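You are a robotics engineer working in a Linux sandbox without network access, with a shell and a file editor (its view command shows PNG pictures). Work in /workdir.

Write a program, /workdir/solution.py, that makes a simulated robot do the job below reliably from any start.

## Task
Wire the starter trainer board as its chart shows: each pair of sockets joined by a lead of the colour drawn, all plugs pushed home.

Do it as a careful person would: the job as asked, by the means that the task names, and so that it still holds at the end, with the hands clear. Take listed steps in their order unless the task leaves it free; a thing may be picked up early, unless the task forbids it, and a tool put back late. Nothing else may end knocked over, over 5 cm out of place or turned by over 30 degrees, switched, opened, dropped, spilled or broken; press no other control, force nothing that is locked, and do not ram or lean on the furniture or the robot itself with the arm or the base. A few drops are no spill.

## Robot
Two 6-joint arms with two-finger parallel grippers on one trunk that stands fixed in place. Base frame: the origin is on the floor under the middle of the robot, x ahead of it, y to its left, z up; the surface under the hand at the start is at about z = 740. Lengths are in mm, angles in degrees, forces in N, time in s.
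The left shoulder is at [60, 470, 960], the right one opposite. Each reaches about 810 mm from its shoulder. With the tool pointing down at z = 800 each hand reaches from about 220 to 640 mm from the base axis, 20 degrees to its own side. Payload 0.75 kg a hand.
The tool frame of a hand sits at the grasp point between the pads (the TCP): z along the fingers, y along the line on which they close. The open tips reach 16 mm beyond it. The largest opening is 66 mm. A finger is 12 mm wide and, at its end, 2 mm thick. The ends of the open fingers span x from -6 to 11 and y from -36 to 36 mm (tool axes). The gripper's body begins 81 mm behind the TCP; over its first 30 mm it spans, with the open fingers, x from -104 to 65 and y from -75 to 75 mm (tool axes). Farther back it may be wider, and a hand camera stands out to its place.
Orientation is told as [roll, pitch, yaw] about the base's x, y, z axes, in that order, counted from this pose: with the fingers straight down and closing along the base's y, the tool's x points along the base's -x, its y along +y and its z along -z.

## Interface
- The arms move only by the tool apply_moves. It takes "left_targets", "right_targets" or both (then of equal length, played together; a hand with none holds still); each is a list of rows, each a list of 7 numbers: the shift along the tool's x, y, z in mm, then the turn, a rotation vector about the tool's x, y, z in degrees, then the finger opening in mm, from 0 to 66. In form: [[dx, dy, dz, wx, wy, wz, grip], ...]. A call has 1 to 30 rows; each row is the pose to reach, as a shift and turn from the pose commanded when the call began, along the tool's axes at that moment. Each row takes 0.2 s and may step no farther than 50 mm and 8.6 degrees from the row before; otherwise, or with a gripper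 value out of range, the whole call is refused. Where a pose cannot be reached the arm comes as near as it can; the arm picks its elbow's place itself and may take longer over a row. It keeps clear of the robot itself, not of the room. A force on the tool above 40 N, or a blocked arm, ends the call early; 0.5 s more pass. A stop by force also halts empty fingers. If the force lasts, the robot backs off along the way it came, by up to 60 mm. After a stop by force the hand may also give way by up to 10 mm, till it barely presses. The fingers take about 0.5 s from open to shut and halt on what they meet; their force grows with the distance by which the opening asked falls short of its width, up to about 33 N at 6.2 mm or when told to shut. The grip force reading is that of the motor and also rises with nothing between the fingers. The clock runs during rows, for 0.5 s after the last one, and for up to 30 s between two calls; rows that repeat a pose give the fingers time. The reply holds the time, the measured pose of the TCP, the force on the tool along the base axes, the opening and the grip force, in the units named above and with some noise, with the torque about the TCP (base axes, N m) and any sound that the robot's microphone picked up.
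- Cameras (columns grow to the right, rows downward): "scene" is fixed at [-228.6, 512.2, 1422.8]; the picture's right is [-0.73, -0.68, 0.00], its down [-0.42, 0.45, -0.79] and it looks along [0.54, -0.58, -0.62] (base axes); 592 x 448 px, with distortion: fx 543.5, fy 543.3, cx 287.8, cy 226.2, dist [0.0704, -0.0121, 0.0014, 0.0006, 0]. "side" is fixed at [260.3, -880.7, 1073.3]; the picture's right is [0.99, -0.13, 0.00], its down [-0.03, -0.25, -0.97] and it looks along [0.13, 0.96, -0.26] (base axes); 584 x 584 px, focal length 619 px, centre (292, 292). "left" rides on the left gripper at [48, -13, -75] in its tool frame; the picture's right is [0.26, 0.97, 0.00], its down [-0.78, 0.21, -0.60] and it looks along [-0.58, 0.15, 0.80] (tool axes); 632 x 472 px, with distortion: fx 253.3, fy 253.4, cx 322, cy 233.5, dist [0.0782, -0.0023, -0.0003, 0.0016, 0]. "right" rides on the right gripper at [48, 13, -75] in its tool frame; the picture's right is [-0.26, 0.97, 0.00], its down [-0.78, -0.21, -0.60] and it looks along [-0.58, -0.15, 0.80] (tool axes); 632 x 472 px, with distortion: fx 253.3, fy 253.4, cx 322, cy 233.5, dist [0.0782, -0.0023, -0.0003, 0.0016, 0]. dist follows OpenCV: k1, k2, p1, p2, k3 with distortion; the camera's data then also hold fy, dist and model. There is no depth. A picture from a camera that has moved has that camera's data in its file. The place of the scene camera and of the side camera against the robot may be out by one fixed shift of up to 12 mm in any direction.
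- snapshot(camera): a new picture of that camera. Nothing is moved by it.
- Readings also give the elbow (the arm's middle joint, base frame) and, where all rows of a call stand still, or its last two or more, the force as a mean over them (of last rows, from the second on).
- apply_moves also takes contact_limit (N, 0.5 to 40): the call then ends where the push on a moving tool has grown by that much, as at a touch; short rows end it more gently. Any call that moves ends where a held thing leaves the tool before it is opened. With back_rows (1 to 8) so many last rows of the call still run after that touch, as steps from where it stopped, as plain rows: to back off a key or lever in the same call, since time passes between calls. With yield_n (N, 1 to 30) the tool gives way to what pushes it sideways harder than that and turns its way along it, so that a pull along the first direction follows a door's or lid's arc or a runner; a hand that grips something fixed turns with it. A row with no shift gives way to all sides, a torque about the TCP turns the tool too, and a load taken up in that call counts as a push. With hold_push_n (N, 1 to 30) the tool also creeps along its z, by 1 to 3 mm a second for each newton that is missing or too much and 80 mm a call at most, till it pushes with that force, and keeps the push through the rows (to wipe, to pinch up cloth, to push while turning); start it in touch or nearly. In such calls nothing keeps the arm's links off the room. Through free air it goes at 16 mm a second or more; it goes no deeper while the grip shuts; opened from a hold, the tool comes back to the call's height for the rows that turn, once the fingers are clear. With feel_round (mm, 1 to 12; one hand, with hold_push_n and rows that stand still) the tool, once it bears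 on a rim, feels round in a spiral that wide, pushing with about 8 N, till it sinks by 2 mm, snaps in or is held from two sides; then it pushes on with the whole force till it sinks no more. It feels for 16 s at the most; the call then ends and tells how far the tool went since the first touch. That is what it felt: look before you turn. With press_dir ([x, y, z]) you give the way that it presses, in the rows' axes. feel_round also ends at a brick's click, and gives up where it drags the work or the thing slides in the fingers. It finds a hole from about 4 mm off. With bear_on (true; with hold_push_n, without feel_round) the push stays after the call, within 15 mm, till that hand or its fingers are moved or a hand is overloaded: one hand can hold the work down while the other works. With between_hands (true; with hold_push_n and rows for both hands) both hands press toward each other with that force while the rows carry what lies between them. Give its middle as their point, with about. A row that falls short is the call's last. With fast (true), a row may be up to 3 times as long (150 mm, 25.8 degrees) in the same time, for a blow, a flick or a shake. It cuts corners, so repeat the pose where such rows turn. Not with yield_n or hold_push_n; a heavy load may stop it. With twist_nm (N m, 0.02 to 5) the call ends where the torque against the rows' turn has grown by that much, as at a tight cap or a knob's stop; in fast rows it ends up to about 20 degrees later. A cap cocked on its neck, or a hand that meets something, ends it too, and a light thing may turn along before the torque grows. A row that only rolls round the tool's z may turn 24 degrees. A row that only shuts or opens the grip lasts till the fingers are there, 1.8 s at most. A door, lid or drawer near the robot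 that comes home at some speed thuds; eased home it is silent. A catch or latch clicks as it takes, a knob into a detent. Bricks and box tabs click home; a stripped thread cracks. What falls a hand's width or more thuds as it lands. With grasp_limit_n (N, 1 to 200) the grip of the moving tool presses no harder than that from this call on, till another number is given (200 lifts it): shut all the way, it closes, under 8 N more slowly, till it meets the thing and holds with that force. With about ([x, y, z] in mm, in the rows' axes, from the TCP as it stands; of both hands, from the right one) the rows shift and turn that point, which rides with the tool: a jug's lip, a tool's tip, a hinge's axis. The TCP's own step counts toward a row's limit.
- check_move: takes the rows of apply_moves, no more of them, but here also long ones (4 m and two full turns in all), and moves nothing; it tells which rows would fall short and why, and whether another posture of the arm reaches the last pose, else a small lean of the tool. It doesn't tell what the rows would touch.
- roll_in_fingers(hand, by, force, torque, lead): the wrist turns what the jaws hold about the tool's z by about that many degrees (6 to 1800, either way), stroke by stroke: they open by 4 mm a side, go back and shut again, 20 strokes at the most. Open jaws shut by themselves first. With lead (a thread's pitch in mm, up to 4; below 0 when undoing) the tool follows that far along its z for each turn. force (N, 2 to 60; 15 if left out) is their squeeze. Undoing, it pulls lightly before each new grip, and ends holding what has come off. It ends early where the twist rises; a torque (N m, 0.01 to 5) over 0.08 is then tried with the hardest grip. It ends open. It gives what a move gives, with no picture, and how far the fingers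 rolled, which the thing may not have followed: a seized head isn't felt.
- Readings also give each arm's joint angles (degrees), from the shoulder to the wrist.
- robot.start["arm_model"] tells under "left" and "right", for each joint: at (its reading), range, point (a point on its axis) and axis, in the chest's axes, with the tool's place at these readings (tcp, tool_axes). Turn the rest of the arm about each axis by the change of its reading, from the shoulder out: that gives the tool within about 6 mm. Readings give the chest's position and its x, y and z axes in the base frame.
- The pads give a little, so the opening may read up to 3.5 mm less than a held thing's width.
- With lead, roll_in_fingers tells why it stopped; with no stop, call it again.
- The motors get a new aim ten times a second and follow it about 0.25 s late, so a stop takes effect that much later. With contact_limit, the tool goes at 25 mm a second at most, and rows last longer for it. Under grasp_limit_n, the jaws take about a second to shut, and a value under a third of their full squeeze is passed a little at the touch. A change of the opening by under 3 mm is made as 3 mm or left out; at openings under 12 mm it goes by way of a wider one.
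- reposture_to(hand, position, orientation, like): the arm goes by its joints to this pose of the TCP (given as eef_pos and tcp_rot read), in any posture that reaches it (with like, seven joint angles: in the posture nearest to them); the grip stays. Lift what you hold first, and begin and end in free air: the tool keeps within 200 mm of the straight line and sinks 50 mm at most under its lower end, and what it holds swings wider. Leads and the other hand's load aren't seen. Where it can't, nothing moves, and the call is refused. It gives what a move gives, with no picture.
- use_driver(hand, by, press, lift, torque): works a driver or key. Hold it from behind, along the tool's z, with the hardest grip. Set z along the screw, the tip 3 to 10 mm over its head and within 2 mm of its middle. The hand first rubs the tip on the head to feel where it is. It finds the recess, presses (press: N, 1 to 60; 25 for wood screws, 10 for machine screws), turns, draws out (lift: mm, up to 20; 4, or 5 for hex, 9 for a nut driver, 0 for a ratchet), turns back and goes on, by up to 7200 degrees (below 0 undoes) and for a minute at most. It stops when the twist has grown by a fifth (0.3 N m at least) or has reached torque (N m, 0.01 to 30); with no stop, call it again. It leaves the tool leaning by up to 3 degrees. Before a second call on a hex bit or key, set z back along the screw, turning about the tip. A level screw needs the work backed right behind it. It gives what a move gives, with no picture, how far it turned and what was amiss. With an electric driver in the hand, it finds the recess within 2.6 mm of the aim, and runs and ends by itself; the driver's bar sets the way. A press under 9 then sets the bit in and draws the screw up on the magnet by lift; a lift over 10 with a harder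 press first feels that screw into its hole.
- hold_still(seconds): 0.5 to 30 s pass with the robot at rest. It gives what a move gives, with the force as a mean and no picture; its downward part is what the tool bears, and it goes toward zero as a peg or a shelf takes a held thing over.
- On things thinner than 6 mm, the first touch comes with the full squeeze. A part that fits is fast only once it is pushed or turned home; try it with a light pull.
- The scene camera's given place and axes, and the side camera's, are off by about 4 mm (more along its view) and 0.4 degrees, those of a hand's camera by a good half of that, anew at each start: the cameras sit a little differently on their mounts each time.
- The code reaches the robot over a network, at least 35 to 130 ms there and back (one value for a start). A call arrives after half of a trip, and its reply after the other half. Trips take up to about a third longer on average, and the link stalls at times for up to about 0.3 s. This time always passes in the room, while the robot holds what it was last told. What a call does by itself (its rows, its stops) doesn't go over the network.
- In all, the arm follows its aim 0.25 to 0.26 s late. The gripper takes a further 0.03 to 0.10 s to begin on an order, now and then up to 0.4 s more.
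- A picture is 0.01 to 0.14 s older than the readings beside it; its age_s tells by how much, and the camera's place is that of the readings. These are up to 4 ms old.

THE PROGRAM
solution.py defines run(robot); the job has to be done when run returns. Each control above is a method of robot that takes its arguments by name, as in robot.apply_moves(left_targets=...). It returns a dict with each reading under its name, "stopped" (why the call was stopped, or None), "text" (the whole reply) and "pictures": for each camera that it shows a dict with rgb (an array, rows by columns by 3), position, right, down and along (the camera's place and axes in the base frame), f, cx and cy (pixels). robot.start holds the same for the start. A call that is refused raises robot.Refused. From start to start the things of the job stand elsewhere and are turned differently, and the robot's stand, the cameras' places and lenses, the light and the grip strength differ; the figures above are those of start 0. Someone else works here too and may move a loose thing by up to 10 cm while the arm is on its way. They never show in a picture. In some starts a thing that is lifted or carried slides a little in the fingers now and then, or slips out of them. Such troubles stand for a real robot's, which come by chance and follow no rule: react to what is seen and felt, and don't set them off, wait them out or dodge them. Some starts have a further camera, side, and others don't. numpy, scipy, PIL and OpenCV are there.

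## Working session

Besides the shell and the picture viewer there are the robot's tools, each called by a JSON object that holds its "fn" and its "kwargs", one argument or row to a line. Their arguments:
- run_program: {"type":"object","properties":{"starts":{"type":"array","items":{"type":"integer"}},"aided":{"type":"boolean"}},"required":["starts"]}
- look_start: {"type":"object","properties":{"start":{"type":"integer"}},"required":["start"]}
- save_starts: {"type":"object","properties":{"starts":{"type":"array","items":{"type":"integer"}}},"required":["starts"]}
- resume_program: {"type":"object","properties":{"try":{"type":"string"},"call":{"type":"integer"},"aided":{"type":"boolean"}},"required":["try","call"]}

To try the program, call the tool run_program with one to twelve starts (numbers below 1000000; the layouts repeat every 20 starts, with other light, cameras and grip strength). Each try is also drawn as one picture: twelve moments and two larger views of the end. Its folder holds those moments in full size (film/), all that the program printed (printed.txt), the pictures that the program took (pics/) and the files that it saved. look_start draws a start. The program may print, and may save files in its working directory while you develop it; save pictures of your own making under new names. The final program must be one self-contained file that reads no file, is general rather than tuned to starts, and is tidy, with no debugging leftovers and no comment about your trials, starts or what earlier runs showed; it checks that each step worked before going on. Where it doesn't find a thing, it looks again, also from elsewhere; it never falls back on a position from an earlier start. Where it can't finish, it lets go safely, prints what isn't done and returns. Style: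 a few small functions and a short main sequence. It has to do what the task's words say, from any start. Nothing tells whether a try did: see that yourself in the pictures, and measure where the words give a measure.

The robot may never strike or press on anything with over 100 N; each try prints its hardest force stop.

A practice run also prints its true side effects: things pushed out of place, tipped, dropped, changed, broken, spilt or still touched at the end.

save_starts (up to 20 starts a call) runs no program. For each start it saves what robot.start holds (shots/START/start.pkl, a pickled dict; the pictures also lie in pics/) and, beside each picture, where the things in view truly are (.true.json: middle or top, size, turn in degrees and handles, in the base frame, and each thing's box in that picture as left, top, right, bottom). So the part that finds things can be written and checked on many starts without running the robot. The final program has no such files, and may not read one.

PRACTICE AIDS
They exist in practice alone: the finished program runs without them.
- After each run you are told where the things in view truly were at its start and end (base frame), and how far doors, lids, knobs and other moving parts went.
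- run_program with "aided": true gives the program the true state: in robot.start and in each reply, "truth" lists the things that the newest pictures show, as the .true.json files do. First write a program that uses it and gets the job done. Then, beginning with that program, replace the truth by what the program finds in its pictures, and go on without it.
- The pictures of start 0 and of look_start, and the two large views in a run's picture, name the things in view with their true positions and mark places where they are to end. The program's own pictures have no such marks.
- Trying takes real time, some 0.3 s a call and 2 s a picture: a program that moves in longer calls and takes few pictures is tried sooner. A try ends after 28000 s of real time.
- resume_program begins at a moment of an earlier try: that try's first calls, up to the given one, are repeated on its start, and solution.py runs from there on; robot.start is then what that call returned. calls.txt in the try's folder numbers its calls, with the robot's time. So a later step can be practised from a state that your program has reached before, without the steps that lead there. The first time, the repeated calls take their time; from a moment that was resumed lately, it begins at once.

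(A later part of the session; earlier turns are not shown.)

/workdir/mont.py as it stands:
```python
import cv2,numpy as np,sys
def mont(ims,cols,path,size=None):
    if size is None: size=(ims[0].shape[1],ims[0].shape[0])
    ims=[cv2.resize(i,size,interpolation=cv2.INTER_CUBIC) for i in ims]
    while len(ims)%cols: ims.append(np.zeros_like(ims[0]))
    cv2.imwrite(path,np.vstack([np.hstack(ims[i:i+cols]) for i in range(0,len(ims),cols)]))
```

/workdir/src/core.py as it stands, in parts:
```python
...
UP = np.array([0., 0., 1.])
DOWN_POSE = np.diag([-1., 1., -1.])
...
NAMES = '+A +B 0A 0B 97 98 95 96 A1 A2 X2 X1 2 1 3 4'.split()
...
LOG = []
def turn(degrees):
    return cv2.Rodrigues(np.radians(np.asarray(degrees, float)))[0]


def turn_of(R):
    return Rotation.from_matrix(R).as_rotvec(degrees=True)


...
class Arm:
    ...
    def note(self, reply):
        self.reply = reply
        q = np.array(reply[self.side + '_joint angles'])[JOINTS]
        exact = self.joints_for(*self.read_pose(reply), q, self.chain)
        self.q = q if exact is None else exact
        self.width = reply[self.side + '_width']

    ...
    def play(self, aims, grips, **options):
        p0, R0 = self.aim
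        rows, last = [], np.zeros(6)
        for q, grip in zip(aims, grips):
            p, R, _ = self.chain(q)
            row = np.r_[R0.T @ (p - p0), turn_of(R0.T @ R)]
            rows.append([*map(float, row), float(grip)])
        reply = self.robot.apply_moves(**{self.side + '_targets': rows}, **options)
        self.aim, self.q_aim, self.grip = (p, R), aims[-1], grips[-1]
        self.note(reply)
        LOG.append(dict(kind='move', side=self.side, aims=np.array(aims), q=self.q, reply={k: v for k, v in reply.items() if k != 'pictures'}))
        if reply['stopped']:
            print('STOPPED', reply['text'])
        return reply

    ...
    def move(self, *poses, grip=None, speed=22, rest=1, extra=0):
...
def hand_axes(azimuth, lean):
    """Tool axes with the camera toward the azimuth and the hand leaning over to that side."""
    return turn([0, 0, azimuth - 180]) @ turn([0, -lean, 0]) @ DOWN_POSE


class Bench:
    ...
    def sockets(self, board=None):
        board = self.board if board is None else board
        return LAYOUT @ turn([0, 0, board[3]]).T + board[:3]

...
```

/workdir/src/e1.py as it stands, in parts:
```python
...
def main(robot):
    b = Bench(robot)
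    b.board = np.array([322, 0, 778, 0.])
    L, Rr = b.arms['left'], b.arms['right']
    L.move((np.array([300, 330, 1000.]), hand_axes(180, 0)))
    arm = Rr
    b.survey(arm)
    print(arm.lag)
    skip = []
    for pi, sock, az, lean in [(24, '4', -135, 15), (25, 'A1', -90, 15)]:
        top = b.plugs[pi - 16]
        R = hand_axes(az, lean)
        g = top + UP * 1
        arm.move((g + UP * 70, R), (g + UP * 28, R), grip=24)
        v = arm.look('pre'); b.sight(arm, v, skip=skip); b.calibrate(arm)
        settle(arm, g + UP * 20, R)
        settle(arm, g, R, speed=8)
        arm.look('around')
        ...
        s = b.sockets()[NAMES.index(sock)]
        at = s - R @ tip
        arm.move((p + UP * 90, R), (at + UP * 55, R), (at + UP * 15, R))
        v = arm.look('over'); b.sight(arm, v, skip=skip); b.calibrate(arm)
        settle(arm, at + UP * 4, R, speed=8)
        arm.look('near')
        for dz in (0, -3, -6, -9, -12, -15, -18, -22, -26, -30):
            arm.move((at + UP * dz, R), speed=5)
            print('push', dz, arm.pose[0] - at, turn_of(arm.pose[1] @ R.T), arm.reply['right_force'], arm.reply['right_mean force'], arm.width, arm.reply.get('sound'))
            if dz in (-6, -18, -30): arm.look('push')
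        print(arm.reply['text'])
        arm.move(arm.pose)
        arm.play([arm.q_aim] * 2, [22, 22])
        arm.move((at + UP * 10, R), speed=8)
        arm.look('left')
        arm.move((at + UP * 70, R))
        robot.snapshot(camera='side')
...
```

```bash
cd /workdir; head -30 runs/004_start0/printed.txt; cat > show.py <<'E'
import pickle,sys,numpy as np,cv2
from mont import mont
np.set_printoptions(precision=2, suppress=True, linewidth=200)
def load(r):
    import glob
    return pickle.load(open(glob.glob(f'runs/{r}*/log.pkl')[0],'rb'))
def views(L,tags=None): return [e for e in L if e['kind']=='view' and (tags is None or e['tag'] in tags)]
def sheet(V,path='v/a.png',cols=3,crop=None,k=1):
    ims=[]
    for e in V:
        i=e['view']['rgb'][:,:,::-1]
        if crop: i=i[crop[1]:crop[3],crop[0]:crop[2]]
        i=cv2.resize(i,None,fx=k,fy=k,interpolation=cv2.INTER_CUBIC); cv2.putText(i,f"{e['tag']} {e['t']}",(5,15),0,.5,(0,255,255),1); ims.append(i)
    mont(ims,cols,path)
E
python3 - <<'E'
from show import *
L=load('004')
for e in L:
    if e['kind']=='move':
        r=e['reply']; print(r['time_s'],e['aims'][-1]-e['q'],[l for l in r['text'].split('\n') if not l.startswith(('left_','right_','chest','time'))])
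sheet(views(L)[4:])
E
```

```text
match 15 15
cal right [-0.59 -0.09  0.05  0.77 -0.28  1.54  0.11  0.05  0.02 -0.78  0.6   1.47  0.12 -0.03 -0.02] [0.6  2.72]
sight [4, 5, 6, 7, 8, 11, 12, 13, 14, 15] [ 1.18 -0.9   0.  ]
cal right [ 0.   -0.22  0.01  1.06 -0.58  5.17  0.26 -0.2   0.11 -0.02  0.01  0.19  0.14 -0.   -0.  ] [0.03 0.06]
match 13 12
cal right [-0.1  -0.98  0.38  1.12 -0.71  5.2   1.03  0.52 -0.42 -0.1  -0.16  0.01 -0.34 -0.12 -0.01] [0.04 0.15]
sight [3, 4, 5, 6, 7, 8, 9, 13, 14, 15, 26, 27, 28, 29, 30, 31] [-0.03  0.02  0.  ]
cal right [-0.12 -0.99  0.3   1.11 -0.63  5.19  1.12  0.67 -0.55 -0.11 -0.13  0.01 -0.4  -0.1  -0.02] [0.04 0.14]
match 16 16
cal right [-0.08 -0.27 -0.17  1.09 -0.67  5.21  2.7   0.36 -1.9  -0.1  -0.33  0.02 -0.09 -0.44  0.57] [0.07 0.16]
sight [4, 5, 6, 7, 8, 9, 12, 13, 14, 15, 27, 28, 29, 30, 31] [-0.12  0.02  0.  ]
cal right [-0.08 -0.37 -0.07  1.09 -0.77  5.22  2.17  0.48 -2.28 -0.07 -0.23  0.02 -0.15 -0.43  0.71] [0.07 0.18]
sight [0, 1, 2, 3, 4, 5, 6, 7, 8, 9, 14, 15, 25, 26, 27, 28, 29] [-0.29 -0.29  0.  ]
cal right [-0.11 -0.26  0.03  1.09 -0.59  5.26  2.53  0.72 -2.13 -0.06 -0.25  0.02 -0.15  0.03  0.1 ] [0.09 0.25]
sight [6, 7, 8, 9, 14, 15, 24, 27, 28, 29] [-0.02 -0.04  0.  ]
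cal right [-0.1  -0.34  0.04  1.09 -0.64  5.26  2.28  0.73 -2.13 -0.06 -0.2   0.01 -0.19 -0.06  0.22] [0.1  0.26]
[[-0.22 -1.33 -0.29 -0.06 -0.12 -0.25]
 [ 0.16  0.58  0.33  0.25  0.19 -0.02]]
sight [6, 7, 8, 9, 24] [ 1.82 -0.18  0.  ]
cal right [-0.09 -0.18  0.07  1.08 -0.73  5.28  2.1   1.25 -1.96  0.09 -0.18  0.01  0.02 -0.15  0.58] [0.12 0.37]
  settle [ 0.64  0.65 17.03] [ 0.17 -0.35  0.3 ]
  settle [ 0.87  0.45 16.04] [ 0.23 -0.28  0.23]
  settle [ 0.04  0.45 15.33] [ 0.09 -0.28  0.  ]
  settle [ 0.94  1.14 14.74] [ 0.19 -0.48  0.17]
  settle [ 0.94  1.04 14.64] [ 0.19 -0.48  0.17]
  settle [ 2.49  1.69 16.63] [ 0.34 -0.77  0.31]
  settle [ 2.47  0.5  16.61] [ 0.13 -0.72  0.08]
  settle [ 1.55 -0.19 16.39] [-0.11 -0.52 -0.21]
  settle [ 1.36  0.3  17.7 ] [ 0.11 -0.57  0.01]
  settle [ 1.7   0.01 16.82] [ 0.09 -0.45  0.04]
2.2 [ 0.26 -0.59  0.28  0.06 -0.37  0.27] ["left joints allow a turn about the tool's z of: [200.0, -140.0]"]
3.9 [ 0.04 -0.09  1.28  0.4  -0.65 -0.32] ["right joints allow a turn about the tool's z of: [120.0, -230.0]"]
7.0 [ 0.18 -1.35  0.29 -0.16 -0.19  0.02] ["right joints allow a turn about the tool's z of: [170.0, -180.0]"]
9.7 [-0.2  -1.05  0.16  0.08  0.22 -0.12] ["right joints allow a turn about the tool's z of: [220.0, -130.0]"]
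13.7 [ 0.17  0.83 -0.51 -0.    0.49  0.31] ["right joints allow a turn about the tool's z of: [110.0, -240.0]"]
16.7 [-0.22  0.63 -0.18  0.29  0.09 -0.11] ["right joints allow a turn about the tool's z of: [70.0, -270.0]"]
21.2 [-0.01  4.06  0.97 -1.18 -3.69  1.35] ["right hand out of reach, approached as far as the arm can: row 18 (row 18: the arm would meet the robot's body; short by 15.0 mm and 0.0 degrees)", "right joints allow a turn about the tool's z of: [150.0, -190.0]"]
22.7 [-0.27  3.98  1.03 -1.46 -3.82  1.83] ["right joints allow a turn about the tool's z of: [150.0, -190.0]"]
23.7 [-0.14  3.95  0.96 -1.75 -3.7   2.12] ["right joints allow a turn about the tool's z of: [150.0, -190.0]"]
24.6 [-0.04  3.82  0.94 -1.26 -3.88  1.22] ["right joints allow a turn about the tool's z of: [150.0, -190.0]"]
25.6 [-0.37  3.61  0.98 -1.07 -3.53  1.25] ["right joints allow a turn about the tool's z of: [150.0, -190.0]"]
26.6 [-0.36  3.6   0.95 -1.21 -3.65  1.26] ["right joints allow a turn about the tool's z of: [150.0, -190.0]"]
28.3 [-0.24  4.11  0.86 -1.8  -3.75  2.14] ["right joints allow a turn about the tool's z of: [90.0, 0.0]"]
29.7 [-0.04  4.33  0.96 -1.8  -4.17  2.02] ["right joints allow a turn about the tool's z of: [90.0, 0.0]"]
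31.1 [-0.16  4.33  0.97 -1.89 -4.52  1.85] ["right joints allow a turn about the tool's z of: [90.0, 0.0]"]
32.4 [-0.32  4.63  0.92 -2.24 -4.51  2.54] ["right joints allow a turn about the tool's z of: [90.0, 0.0]"]
33.8 [-0.14  4.44  0.92 -2.62 -4.36  3.07] ["right joints allow a turn about the tool's z of: [90.0, 0.0]"]
35.0 [-0.17  4.55  0.86 -2.31 -4.14  2.34] ["right joints allow a turn about the tool's z of: [150.0, -200.0]"]
36.2 [-0.19  2.64  0.64 -0.61 -3.88  0.66] ["right joints allow a turn about the tool's z of: [150.0, -190.0]"]
37.8 [-0.04  4.39  1.17 -1.2  -4.16  1.79] ["right joints allow a turn about the tool's z of: [150.0, -190.0]"]
39.1 [ 0.23  3.56  0.95 -1.25 -4.22  1.7 ] ["right joints allow a turn about the tool's z of: [150.0, -190.0]"]
40.1 [ 0.07  2.1   0.58 -0.7  -3.26  0.82] ["right joints allow a turn about the tool's z of: [160.0, -190.0]"]
41.3 [-0.16  1.84  0.89  0.17 -3.35  0.18] ["right joints allow a turn about the tool's z of: [160.0, -190.0]"]
43.9 [ 0.1   2.75  1.67 -0.3  -3.63  0.53] ["right joints allow a turn about the tool's z of: [160.0, -190.0]"]
46.0 [ 0.11  3.08  1.06 -0.21 -3.    0.48] ["right joints allow a turn about the tool's z of: [160.0, -190.0]"]
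47.3 [-0.06  2.98  1.2  -0.02 -3.48  0.31] ["right joints allow a turn about the tool's z of: [160.0, -190.0]"]
48.5 [-0.09  2.85  1.22  0.09 -3.54  0.09] ["right joints allow a turn about the tool's z of: [160.0, -190.0]"]
49.6 [-0.03  2.88  1.2  -0.47 -3.58  0.47] ["right joints allow a turn about the tool's z of: [160.0, -190.0]"]
50.8 [-0.06  2.8   1.21 -0.25 -3.56  0.69] ["right joints allow a turn about the tool's z of: [160.0, -190.0]"]
52.4 [ 0.14  2.86  1.51 -0.38 -3.51  0.54] ["right joints allow a turn about the tool's z of: [160.0, -190.0]"]
```

View /workdir/v/a.png

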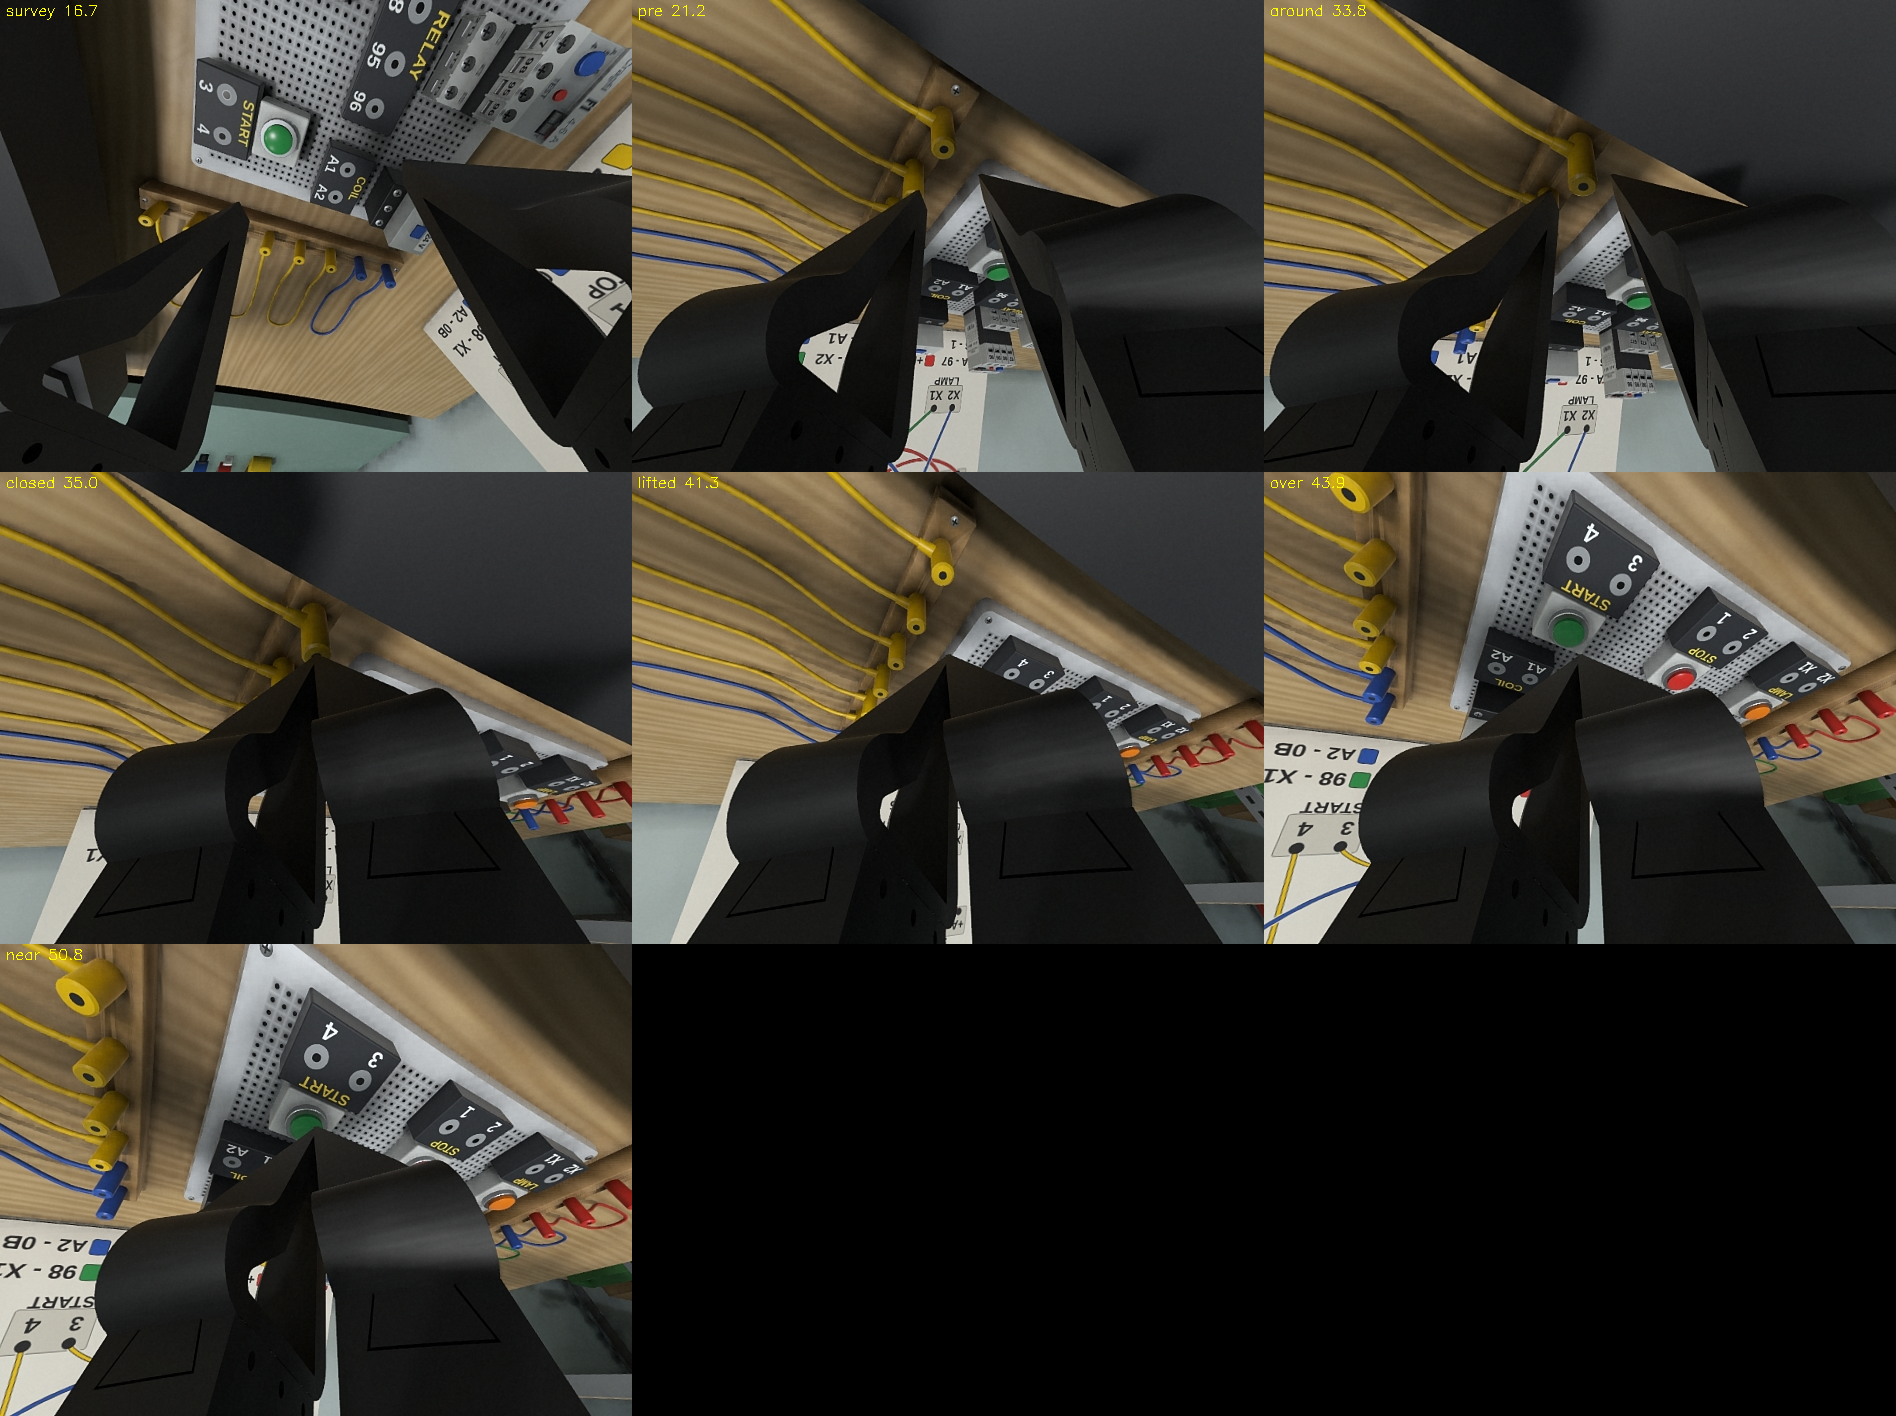

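```bash
cd /workdir; cat > src/e2.py <<'E'

def main(robot):
    b = Bench(robot)
    b.board = np.array([322, 0, 778, 0.])
    for side in ('right', 'left'):
        arm = b.arms[side]; s = arm.sign
        other = b.arms['left' if s < 0 else 'right']
        other.move((np.array([300, -330 * s, 1000.]), hand_axes(180, 0)))
        arm.move((np.array([330, 150 * s, 900.]), hand_axes(180, 0)))
        p0, R0 = arm.aim
        first = True
        pts = [('plug%d' % i, np.array([219 + 36 * i, 220 * s, 790.])) for i in (0, 1, 2, 7)] + [(n, b.sockets()[NAMES.index(n)] + UP * 15) for n in (['4', '2', '96', '97', '0B'] if s < 0 else ['X2', '95', '96'])]
        for name, p in pts:
            for lean in (-15, 0, 15, 30):
                line = ''
                for az in range(30, 331, 30):
                    R = hand_axes(az * s, lean)
                    rows = [[*(R0.T @ (p + UP * 60 - p0)), *turn_of(R0.T @ R), 20], [*(R0.T @ (p - p0)), *turn_of(R0.T @ R), 20]]
                    r = robot.check_move(**{side + '_targets': [[float(v) for v in row] for row in rows]})
                    t = r['text']
                    if first: print(r); first = False
                    LOG.append((side, name, lean, az, t))
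                    line += ' ' + ('B' if 'body' in t else 'x' if 'short' in t else '.')
                print(side, name, lean, line)
        if s < 0: 
            print(robot.reposture_to(hand=side, position=[330, -150, 900], orientation=[0, 10, 0])['text'])
            arm.aim = (np.array([330, -150, 900.]), turn([0, 10, 0]) @ DOWN_POSE)
            arm.note(robot.hold_still(seconds=.5))
        else: break

def run(robot):
    try:
        main(robot)
    finally:
        pickle.dump(LOG, open('log.pkl', 'wb'))
E
cat src/core.py src/e2.py > solution.py
```

```text
(no output)
```

{"fn": "run_program", "kwargs": {
  "starts": [0]
}}

```text
start 0: the program ran to its end; ended at 51 s after 710 calls; force stops 0; side effects: none; picture: runs/005_start0/film.png
truly, at the start (base frame, mm): red patch lead middle [237.0, 323.0, 750.0]; red banana plug middle [219.0, 220.0, 769.0], turned 180.0 degrees; red banana plug middle [255.0, 220.0, 769.0], turned 180.0 degrees; red patch lead middle [309.0, 323.0, 750.0]; red banana plug middle [291.0, 220.0, 769.0], turned 180.0 degrees; red banana plug middle [327.0, 220.0, 769.0], turned 180.0 degrees; blue patch lead middle [381.0, 323.0, 750.0]; blue banana plug middle [363.0, 220.0, 769.0], turned 180.0 degrees; blue banana plug middle [399.0, 220.0, 769.0], turned 180.0 degrees; green patch lead middle [453.0, 323.0, 750.0]; green banana plug middle [435.0, 220.0, 769.0], turned 180.0 degrees; green banana plug middle [471.0, 220.0, 769.0], turned 180.0 degrees; yellow patch lead middle [237.0, -323.0, 750.0]; yellow banana plug middle [219.0, -220.0, 769.0], turned 0.0 degrees; yellow banana plug middle [255.0, -220.0, 769.0], turned 0.0 degrees; yellow patch lead middle [309.0, -323.0, 750.0]
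truly, at the end (base frame, mm): red patch lead middle [237.0, 323.0, 750.0]; red banana plug middle [219.0, 220.0, 769.0], turned 180.0 degrees; red banana plug middle [255.0, 220.0, 769.0], turned 180.0 degrees; red patch lead middle [309.0, 323.0, 750.0]; red banana plug middle [291.0, 220.0, 769.0], turned 180.0 degrees; red banana plug middle [327.0, 220.0, 769.0], turned 180.0 degrees; blue patch lead middle [381.0, 323.0, 750.0]; blue banana plug middle [363.0, 220.0, 769.0], turned 180.0 degrees; blue banana plug middle [399.0, 220.0, 769.0], turned 180.0 degrees; green patch lead middle [453.0, 323.0, 750.0]; green banana plug middle [435.0, 220.0, 769.0], turned 180.0 degrees; green banana plug middle [471.0, 220.0, 769.0], turned 180.0 degrees; yellow patch lead middle [237.0, -323.0, 750.0]; yellow banana plug middle [219.0, -220.0, 769.0], turned 0.0 degrees; yellow banana plug middle [255.0, -220.0, 769.0], turned 0.0 degrees; yellow patch lead middle [309.0, -323.0, 750.0]
. . . . . x x
right 97 -15  . x x x x x . . . . x
right 97 0  . . . . . . . . . x x
right 97 15  . . . . . . . x x x x
right 97 30  . . . . . . . x x x x
right 0B -15  x x x x x x x . . x x
right 0B 0  x x x x x x x x x x x
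right 0B 15  x . . . . . x x x x x
right 0B 30  x . . . . . x x x x x
time_s: 27.1
left_eef_pos: [296.8, 332.3, 1003.0]
left_tcp_rot: [-0.8, -0.9, -0.2]
left_force: [1.8, -1.6, -0.1]
left_wrist_torque: [0.04, 0.02, 0.01]
left_width: 66.0
left_gripper_force: 0.0
left_joint angles: [30.0, -15.7, 0.0, 117.6, 0.3, 76.9, 29.6]
left_elbow: [39.1, 482.0, 1264.9]
right_eef_pos: [327.3, -152.6, 895.3]
right_tcp_rot: [-0.6, 10.0, 0.1]
right_force: [-7.3, -8.1, -0.6]
right_wrist_torque: [0.12, -0.27, -0.02]
right_width: 66.0
right_gripper_force: 0.0
right_joint angles: [46.6, 21.9, 0.0, 92.6, 7.2, 73.1, 43.8]
right_elbow: [175.0, -349.1, 1215.9]
chest position: [-0.1, 0.1, 960.0]
chest axes: [[1.0, 0.0, 0.0], [0.0, 1.0, 0.0], [0.0, 0.0, 1.0]]
{'stopped': None, 'text': "left hand would fall short: row 2 (row 2: the arm would meet the robot's body; short by 24.0 mm and 0.0 degrees; no clear posture reaches the last pose from here; it does with the tool turned by [25.0, 15.0, 8.0] degrees about the base axes)", 'left hand would fall short': "row 2 (row 2: the arm would meet the robot's body; short by 24.0 mm and 0.0 degrees; no clear posture reaches the last pose from here; it does with the tool turned by [25.0, 15.0, 8.0] degrees about the base axes)", 'pictures': {}}
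left plug0 -15  B B B B . . . B B B x
left plug0 0  B B B B B . B B B x x
left plug0 15  . B B B B . B B B x x
left plug0 30  . B B x B B B B B x x
left plug1 -15  . . . . . . . . . . x
left plug1 0  . . . . . . . . . . x
left plug1 15  . . . . . . . . . . x
left plug1 30  . . . . B B . . . . x
left plug2 -15  . . . . . . . . . . x
left plug2 0  . . . . . . . . . . x
left plug2 15  . . . . . . . . . . x
left plug2 30  . . . . . . . . . . x
left plug7 -15  . . . . . . . . . . x
left plug7 0  . . . . . . . . . . x
left plug7 15  . . . . . . . . . . x
left plug7 30  . . . . . . . . . . x
left X2 -15  . . . . . . . . . . x
left X2 0  . . . . . . . . . x x
left X2 15  . . . . . . . . . x x
left X2 30  . . . . . . . . . x x
left 95 -15  . x x x x x . . . x x
left 95 0  . . . . . . . . . x x
left 95 15  . . . . . . . x x x x
left 95 30  x . . . . . . x x x x
left 96 -15  x x x x x x x . . x x
left 96 0  x x x x x x x x x x x
left 96 15  x . . . . . x x x x x
left 96 30  x . . . . . x x x x x
```

```bash
cd /workdir; cat runs/005*/printed.txt; python3 -c "
from show import *
import re,collections
L=[e for e in load('005') if isinstance(e,tuple)]
for k,v in collections.Counter(re.sub(r'[-\d.]+','#',e[4]) for e in L).most_common(12): print(v,k)
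"
```

```text
{'stopped': None, 'text': "right hand would fall short: row 2 (row 2: the arm would meet the robot's body; short by 23.0 mm and 0.0 degrees; no clear posture reaches the last pose from here; it does with the tool turned by [-25.0, 15.0, -8.0] degrees about the base axes)", 'right hand would fall short': "row 2 (row 2: the arm would meet the robot's body; short by 23.0 mm and 0.0 degrees; no clear posture reaches the last pose from here; it does with the tool turned by [-25.0, 15.0, -8.0] degrees about the base axes)", 'pictures': {}}
right plug0 -15  B B B B . . . B B B x
right plug0 0  B B B B B . B B B B x
right plug0 15  . B B B B . B B B x x
right plug0 30  . B B x B B B B B x x
right plug1 -15  . . . . . . . . . . x
right plug1 0  . . . . . . . . . . x
right plug1 15  . . . . . . . . . . x
right plug1 30  . . . . B B . . . . x
right plug2 -15  . . . . . . . . . . x
right plug2 0  . . . . . . . . . . x
right plug2 15  . . . . . . . . . . x
right plug2 30  . . . . . . . . . . x
right plug7 -15  . . . . . . . . . . x
right plug7 0  . . . . . . . . . . x
right plug7 15  . . . . . . . . . . x
right plug7 30  . . . . . . . . . . x
right 4 -15  . . . . . . . . . . x
right 4 0  . . . . . . . . . x x
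right 4 15  . . . . . . . . . x x
right 4 30  . . . . . . . . . x x
right 2 -15  . . . . . . . . . x x
right 2 0  . . . . . . . . . x x
right 2 15  . . . . . . . . . x x
right 2 30  . . . . . . . . x x x
right 96 -15  . . . . . . . . . . x
right 96 0  . . . . . . . . . . x
right 96 15  . . . . . . . . . . x
right 96 30  . . . . . . . . . x x
right 97 -15  . x x x x x . . . . x
right 97 0  . . . . . . . . . x x
right 97 15  . . . . . . . x x x x
right 97 30  . . . . . . . x x x x
right 0B -15  x x x x x x x . . x x
right 0B 0  x x x x x x x x x x x
right 0B 15  x . . . . . x x x x x
right 0B 30  x . . . . . x x x x x
time_s: 27.1
left_eef_pos: [296.8, 332.3, 1003.0]
left_tcp_rot: [-0.8, -0.9, -0.2]
left_force: [1.8, -1.6, -0.1]
left_wrist_torque: [0.04, 0.02, 0.01]
left_width: 66.0
left_gripper_force: 0.0
left_joint angles: [30.0, -15.7, 0.0, 117.6, 0.3, 76.9, 29.6]
left_elbow: [39.1, 482.0, 1264.9]
right_eef_pos: [327.3, -152.6, 895.3]
right_tcp_rot: [-0.6, 10.0, 0.1]
right_force: [-7.3, -8.1, -0.6]
right_wrist_torque: [0.12, -0.27, -0.02]
right_width: 66.0
right_gripper_force: 0.0
right_joint angles: [46.6, 21.9, 0.0, 92.6, 7.2, 73.1, 43.8]
right_elbow: [175.0, -349.1, 1215.9]
chest position: [-0.1, 0.1, 960.0]
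chest axes: [[1.0, 0.0, 0.0], [0.0, 1.0, 0.0], [0.0, 0.0, 1.0]]
{'stopped': None, 'text': "left hand would fall short: row 2 (row 2: the arm would meet the robot's body; short by 24.0 mm and 0.0 degrees; no clear posture reaches the last pose from here; it does with the tool turned by [25.0, 15.0, 8.0] degrees about the base axes)", 'left hand would fall short': "row 2 (row 2: the arm would meet the robot's body; short by 24.0 mm and 0.0 degrees; no clear posture reaches the last pose from here; it does with the tool turned by [25.0, 15.0, 8.0] degrees about the base axes)", 'pictures': {}}
left plug0 -15  B B B B . . . B B B x
left plug0 0  B B B B B . B B B x x
left plug0 15  . B B B B . B B B x x
left plug0 30  . B B x B B B B B x x
left plug1 -15  . . . . . . . . . . x
left plug1 0  . . . . . . . . . . x
left plug1 15  . . . . . . . . . . x
left plug1 30  . . . . B B . . . . x
left plug2 -15  . . . . . . . . . . x
left plug2 0  . . . . . . . . . . x
left plug2 15  . . . . . . . . . . x
left plug2 30  . . . . . . . . . . x
left plug7 -15  . . . . . . . . . . x
left plug7 0  . . . . . . . . . . x
left plug7 15  . . . . . . . . . . x
left plug7 30  . . . . . . . . . . x
left X2 -15  . . . . . . . . . . x
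left X2 0  . . . . . . . . . x x
left X2 15  . . . . . . . . . x x
left X2 30  . . . . . . . . . x x
left 95 -15  . x x x x x . . . x x
left 95 0  . . . . . . . . . x x
left 95 15  . . . . . . . x x x x
left 95 30  x . . . . . . x x x x
left 96 -15  x x x x x x x . . x x
left 96 0  x x x x x x x x x x x
left 96 15  x . . . . . x x x x x
left 96 30  x . . . . . x x x x x
476 every row is in reach
36 right hand would fall short: row #, # (row #: joint # at its end (# is at the shoulder); short by # mm and # degrees; no clear posture reaches the last pose from here; it does with the tool turned by [#, #, #] degrees about the base axes)
35 left hand would fall short: row #, # (row #: joint # at its end (# is at the shoulder); short by # mm and # degrees; no clear posture reaches the last pose from here; it does with the tool turned by [#, #, #] degrees about the base axes)
31 right hand would fall short: row # (row #: the arm would meet the robot's body; short by # mm and # degrees; no clear posture reaches the last pose from here; it does with the tool turned by [#, #, #] degrees about the base axes)
30 left hand would fall short: row # (row #: the arm would meet the robot's body; short by # mm and # degrees; no clear posture reaches the last pose from here; it does with the tool turned by [#, #, #] degrees about the base axes)
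26 right hand would fall short: row #, # (row #: joint # at its end (# is at the shoulder); short by # mm and # degrees; another posture of the arm reaches the last pose)
17 left hand would fall short: row #, # (row #: joint # at its end (# is at the shoulder); short by # mm and # degrees; another posture of the arm reaches the last pose)
12 left hand would fall short: row #, # (row #: joint # at its end (# is at the shoulder); short by # mm and # degrees; no clear posture reaches the last pose from here)
9 right hand would fall short: row #, # (row #: joint # at its end (# is at the shoulder); short by # mm and # degrees; no clear posture reaches the last pose from here)
9 left hand would fall short: row #, # (row #: the arm is stretched; short by # mm and # degrees; no clear posture reaches the last pose from here; it does with the tool turned by [#, #, #] degrees about the base axes)
8 right hand would fall short: row #, # (row #: the arm is stretched; short by # mm and # degrees; no clear posture reaches the last pose from here; it does with the tool turned by [#, #, #] degrees about the base axes)
4 right hand would fall short: row #, # (row #: the arm is stretched; short by # mm and # degrees; no clear posture reaches the last pose from here)
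```

```bash
cd /workdir; python3 - <<'E'
s=open('src/core.py').read()
s=s.replace("""        if reply['stopped']:
            print('STOPPED', reply['text'])
""","""        if reply['stopped'] or 'out of reach' in reply['text']:
            print('STOPPED', reply['text'])
""")
open('src/core.py','w').write(s)
s=open('src/e1.py').read()
s=s.replace("[(24, '4', -135, 15), (25, 'A1', -90, 15)]","[(28, '4', -135, 15), (29, 'A1', -180, 15), (26, '2', -90, 15), (27, '3', -180, 0)]")
s=s.replace("arm.reply['right_mean force'], ","")
open('src/e1.py','w').write(s)
E
cat src/core.py src/e1.py > solution.py
```

```text
(no output)
```

{"fn": "run_program", "kwargs": {
  "starts": [0]
}}

```text
start 0: the program ran to its end; ended at 217 s after 196 calls; force stops 1, the hardest at 40 N; side effects: none; picture: runs/006_start0/film.png
truly, at the start (base frame, mm): red patch lead middle [237.0, 323.0, 750.0]; red banana plug middle [219.0, 220.0, 769.0], turned 180.0 degrees; red banana plug middle [255.0, 220.0, 769.0], turned 180.0 degrees; red patch lead middle [309.0, 323.0, 750.0]; red banana plug middle [291.0, 220.0, 769.0], turned 180.0 degrees; red banana plug middle [327.0, 220.0, 769.0], turned 180.0 degrees; blue patch lead middle [381.0, 323.0, 750.0]; blue banana plug middle [363.0, 220.0, 769.0], turned 180.0 degrees; blue banana plug middle [399.0, 220.0, 769.0], turned 180.0 degrees; green patch lead middle [453.0, 323.0, 750.0]; green banana plug middle [435.0, 220.0, 769.0], turned 180.0 degrees; green banana plug middle [471.0, 220.0, 769.0], turned 180.0 degrees; yellow patch lead middle [237.0, -323.0, 750.0]; yellow banana plug middle [219.0, -220.0, 769.0], turned 0.0 degrees; yellow banana plug middle [255.0, -220.0, 769.0], turned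 0.0 degrees; yellow patch lead middle [309.0, -323.0, 750.0]
truly, at the end (base frame, mm): red patch lead middle [237.0, 323.0, 750.0]; red banana plug middle [219.0, 220.0, 769.0], turned 180.0 degrees; red banana plug middle [255.0, 220.0, 769.0], turned 180.0 degrees; red patch lead middle [309.0, 323.0, 750.0]; red banana plug middle [291.0, 220.0, 769.0], turned 180.0 degrees; red banana plug middle [327.0, 220.0, 769.0], turned 180.0 degrees; blue patch lead middle [381.0, 323.0, 750.0]; blue banana plug middle [363.0, 220.0, 769.0], turned 180.0 degrees; blue banana plug middle [399.0, 220.0, 769.0], turned 180.0 degrees; green patch lead middle [453.0, 323.0, 750.0]; green banana plug middle [435.0, 220.0, 769.0], turned 180.0 degrees; green banana plug middle [471.0, 220.0, 769.0], turned 180.0 degrees; yellow patch lead middle [237.0, -323.0, 750.0]; yellow banana plug middle [219.0, -220.0, 769.0], turned 0.0 degrees; yellow banana plug middle [255.0, -220.0, 769.0], turned 0.0 degrees; yellow patch lead middle [309.0, -323.0, 750.0]
le [ 3.15  1.06 16.86] [ 0.92 -1.41 -0.13]
  settle [ 3.52  2.97 17.92] [ 1.4  -1.5   0.23]
  settle [ 3.22  2.87 16.21] [ 1.28 -1.41 -0.18]
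  settle [ 4.14  3.36 16.23] [ 1.5  -1.6   0.32]
  settle [ 3.93  3.16 16.22] [ 1.39 -1.5  -0.08]
  settle [ 3.93  3.16 16.22] [ 1.39 -1.5  -0.08]
closed 0.0 25.6 [ 4.03  3.16 16.12]
lift 5 [ 1.49  1.95 29.59] [-0.3, 0.6, -7.5] 0.0
lift 10 [ 3.74  2.23 26.41] [-2.8, -1.2, 3.8] 0.0
lift 15 [-1.16 -2.51 26.31] [-2.4, -3.7, -0.7] 0.0
lift 25 [-3.64 -4.36 28.25] [-1.3, -1.8, -6.2] 0.0
lift 40 [ 0.36  0.69 62.74] [0.0, -1.1, -6.6] 0.0
sight [2, 3, 4, 13, 14, 24, 25] [-0.12 -0.37  0.  ]
cal right [-0.09 -0.15  0.06  1.09 -0.61  5.2   2.99  0.63 -1.24 -0.04 -0.37  0.02  0.03 -0.02  0.45] [0.14 0.75]
  settle [ 3.53  1.89 14.83] [ 1.02 -1.65 -0.15]
  settle [ 3.15  1.   11.23] [ 0.77 -1.18 -0.07]
  settle [ 3.15  0.79 11.12] [ 0.68 -1.29 -0.07]
  settle [ 2.36  0.8  10.43] [ 0.76 -1.08 -0.17]
  settle [ 2.37  1.3  10.34] [ 0.97 -1.17 -0.26]
push 0 [ 2.48  1.2  12.34] [ 0.97 -1.17 -0.17] [1.6, 0.7, 4.4] 0.0 None
push -3 [1.4  0.99 6.83] [ 0.76 -1.1   0.21] [-2.1, -2.9, 1.9] 0.0 None
push -6 [2.23 1.69 5.15] [ 0.96 -1.08  0.12] [-3.1, -3.6, 3.5] 0.0 None
push -9 [2.74 2.19 2.96] [ 1.06 -1.17 -0.09] [-0.3, -0.1, 4.3] 0.0 None
push -12 [2.57 2.29 0.07] [ 1.16 -1.17 -0.29] [0.8, 1.3, 3.8] 0.0 None
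push -15 [ 3.08  1.29 -3.85] [ 0.85 -1.1  -0.21] [-0.7, -2.8, 3.3] 0.0 None
push -18 [ 2.5   1.38 -6.24] [ 0.94 -1.1  -0.21] [0.4, 2.4, 4.7] 0.0 None
push -22 [  3.24   1.68 -10.93] [ 1.05 -1.19 -0.22] [-2.1, -4.5, 2.2] 0.0 None
push -26 [  4.05   2.07 -13.93] [ 1.06 -1.4  -0.33] [0.9, 1.2, 3.7] 0.0 None
push -30 [  2.88   1.27 -17.83] [ 0.94 -1.12  0.06] [1.5, 2.3, 4.8] 0.0 None
time_s: 211.9
left_eef_pos: [296.6, 332.9, 1005.6]
left_tcp_rot: [-1.0, -1.1, -0.1]
left_force: [0.3, 0.3, -0.2]
left_wrist_torque: [0.02, -0.01, -0.02]
left_width: 66.0
left_gripper_force: 0.1
left_joint angles: [29.9, -16.0, 0.0, 117.4, 0.3, 77.2, 29.6]
left_elbow: [38.0, 483.0, 1264.9]
right_eef_pos: [278.6, -93.6, 822.1]
right_tcp_rot: [1.0, -3.1, 5.9]
right_force: [1.5, 2.3, 4.8]
right_wrist_torque: [-0.32, 0.09, 0.03]
right_width: 0.0
right_gripper_force: 26.1
right_joint angles: [60.8, 26.4, 0.0, 100.6, -2.5, 50.4, 56.4]
right_elbow: [150.9, -306.9, 1202.2]
right joints allow a turn about the tool's z of: [120.0, -230.0]
chest position: [-0.1, 0.1, 960.0]
chest axes: [[1.0, 0.0, 0.0], [0.0, 1.0, 0.0], [0.0, 0.0, 1.0]]
stops so far: 1, the hardest at 40 N
```

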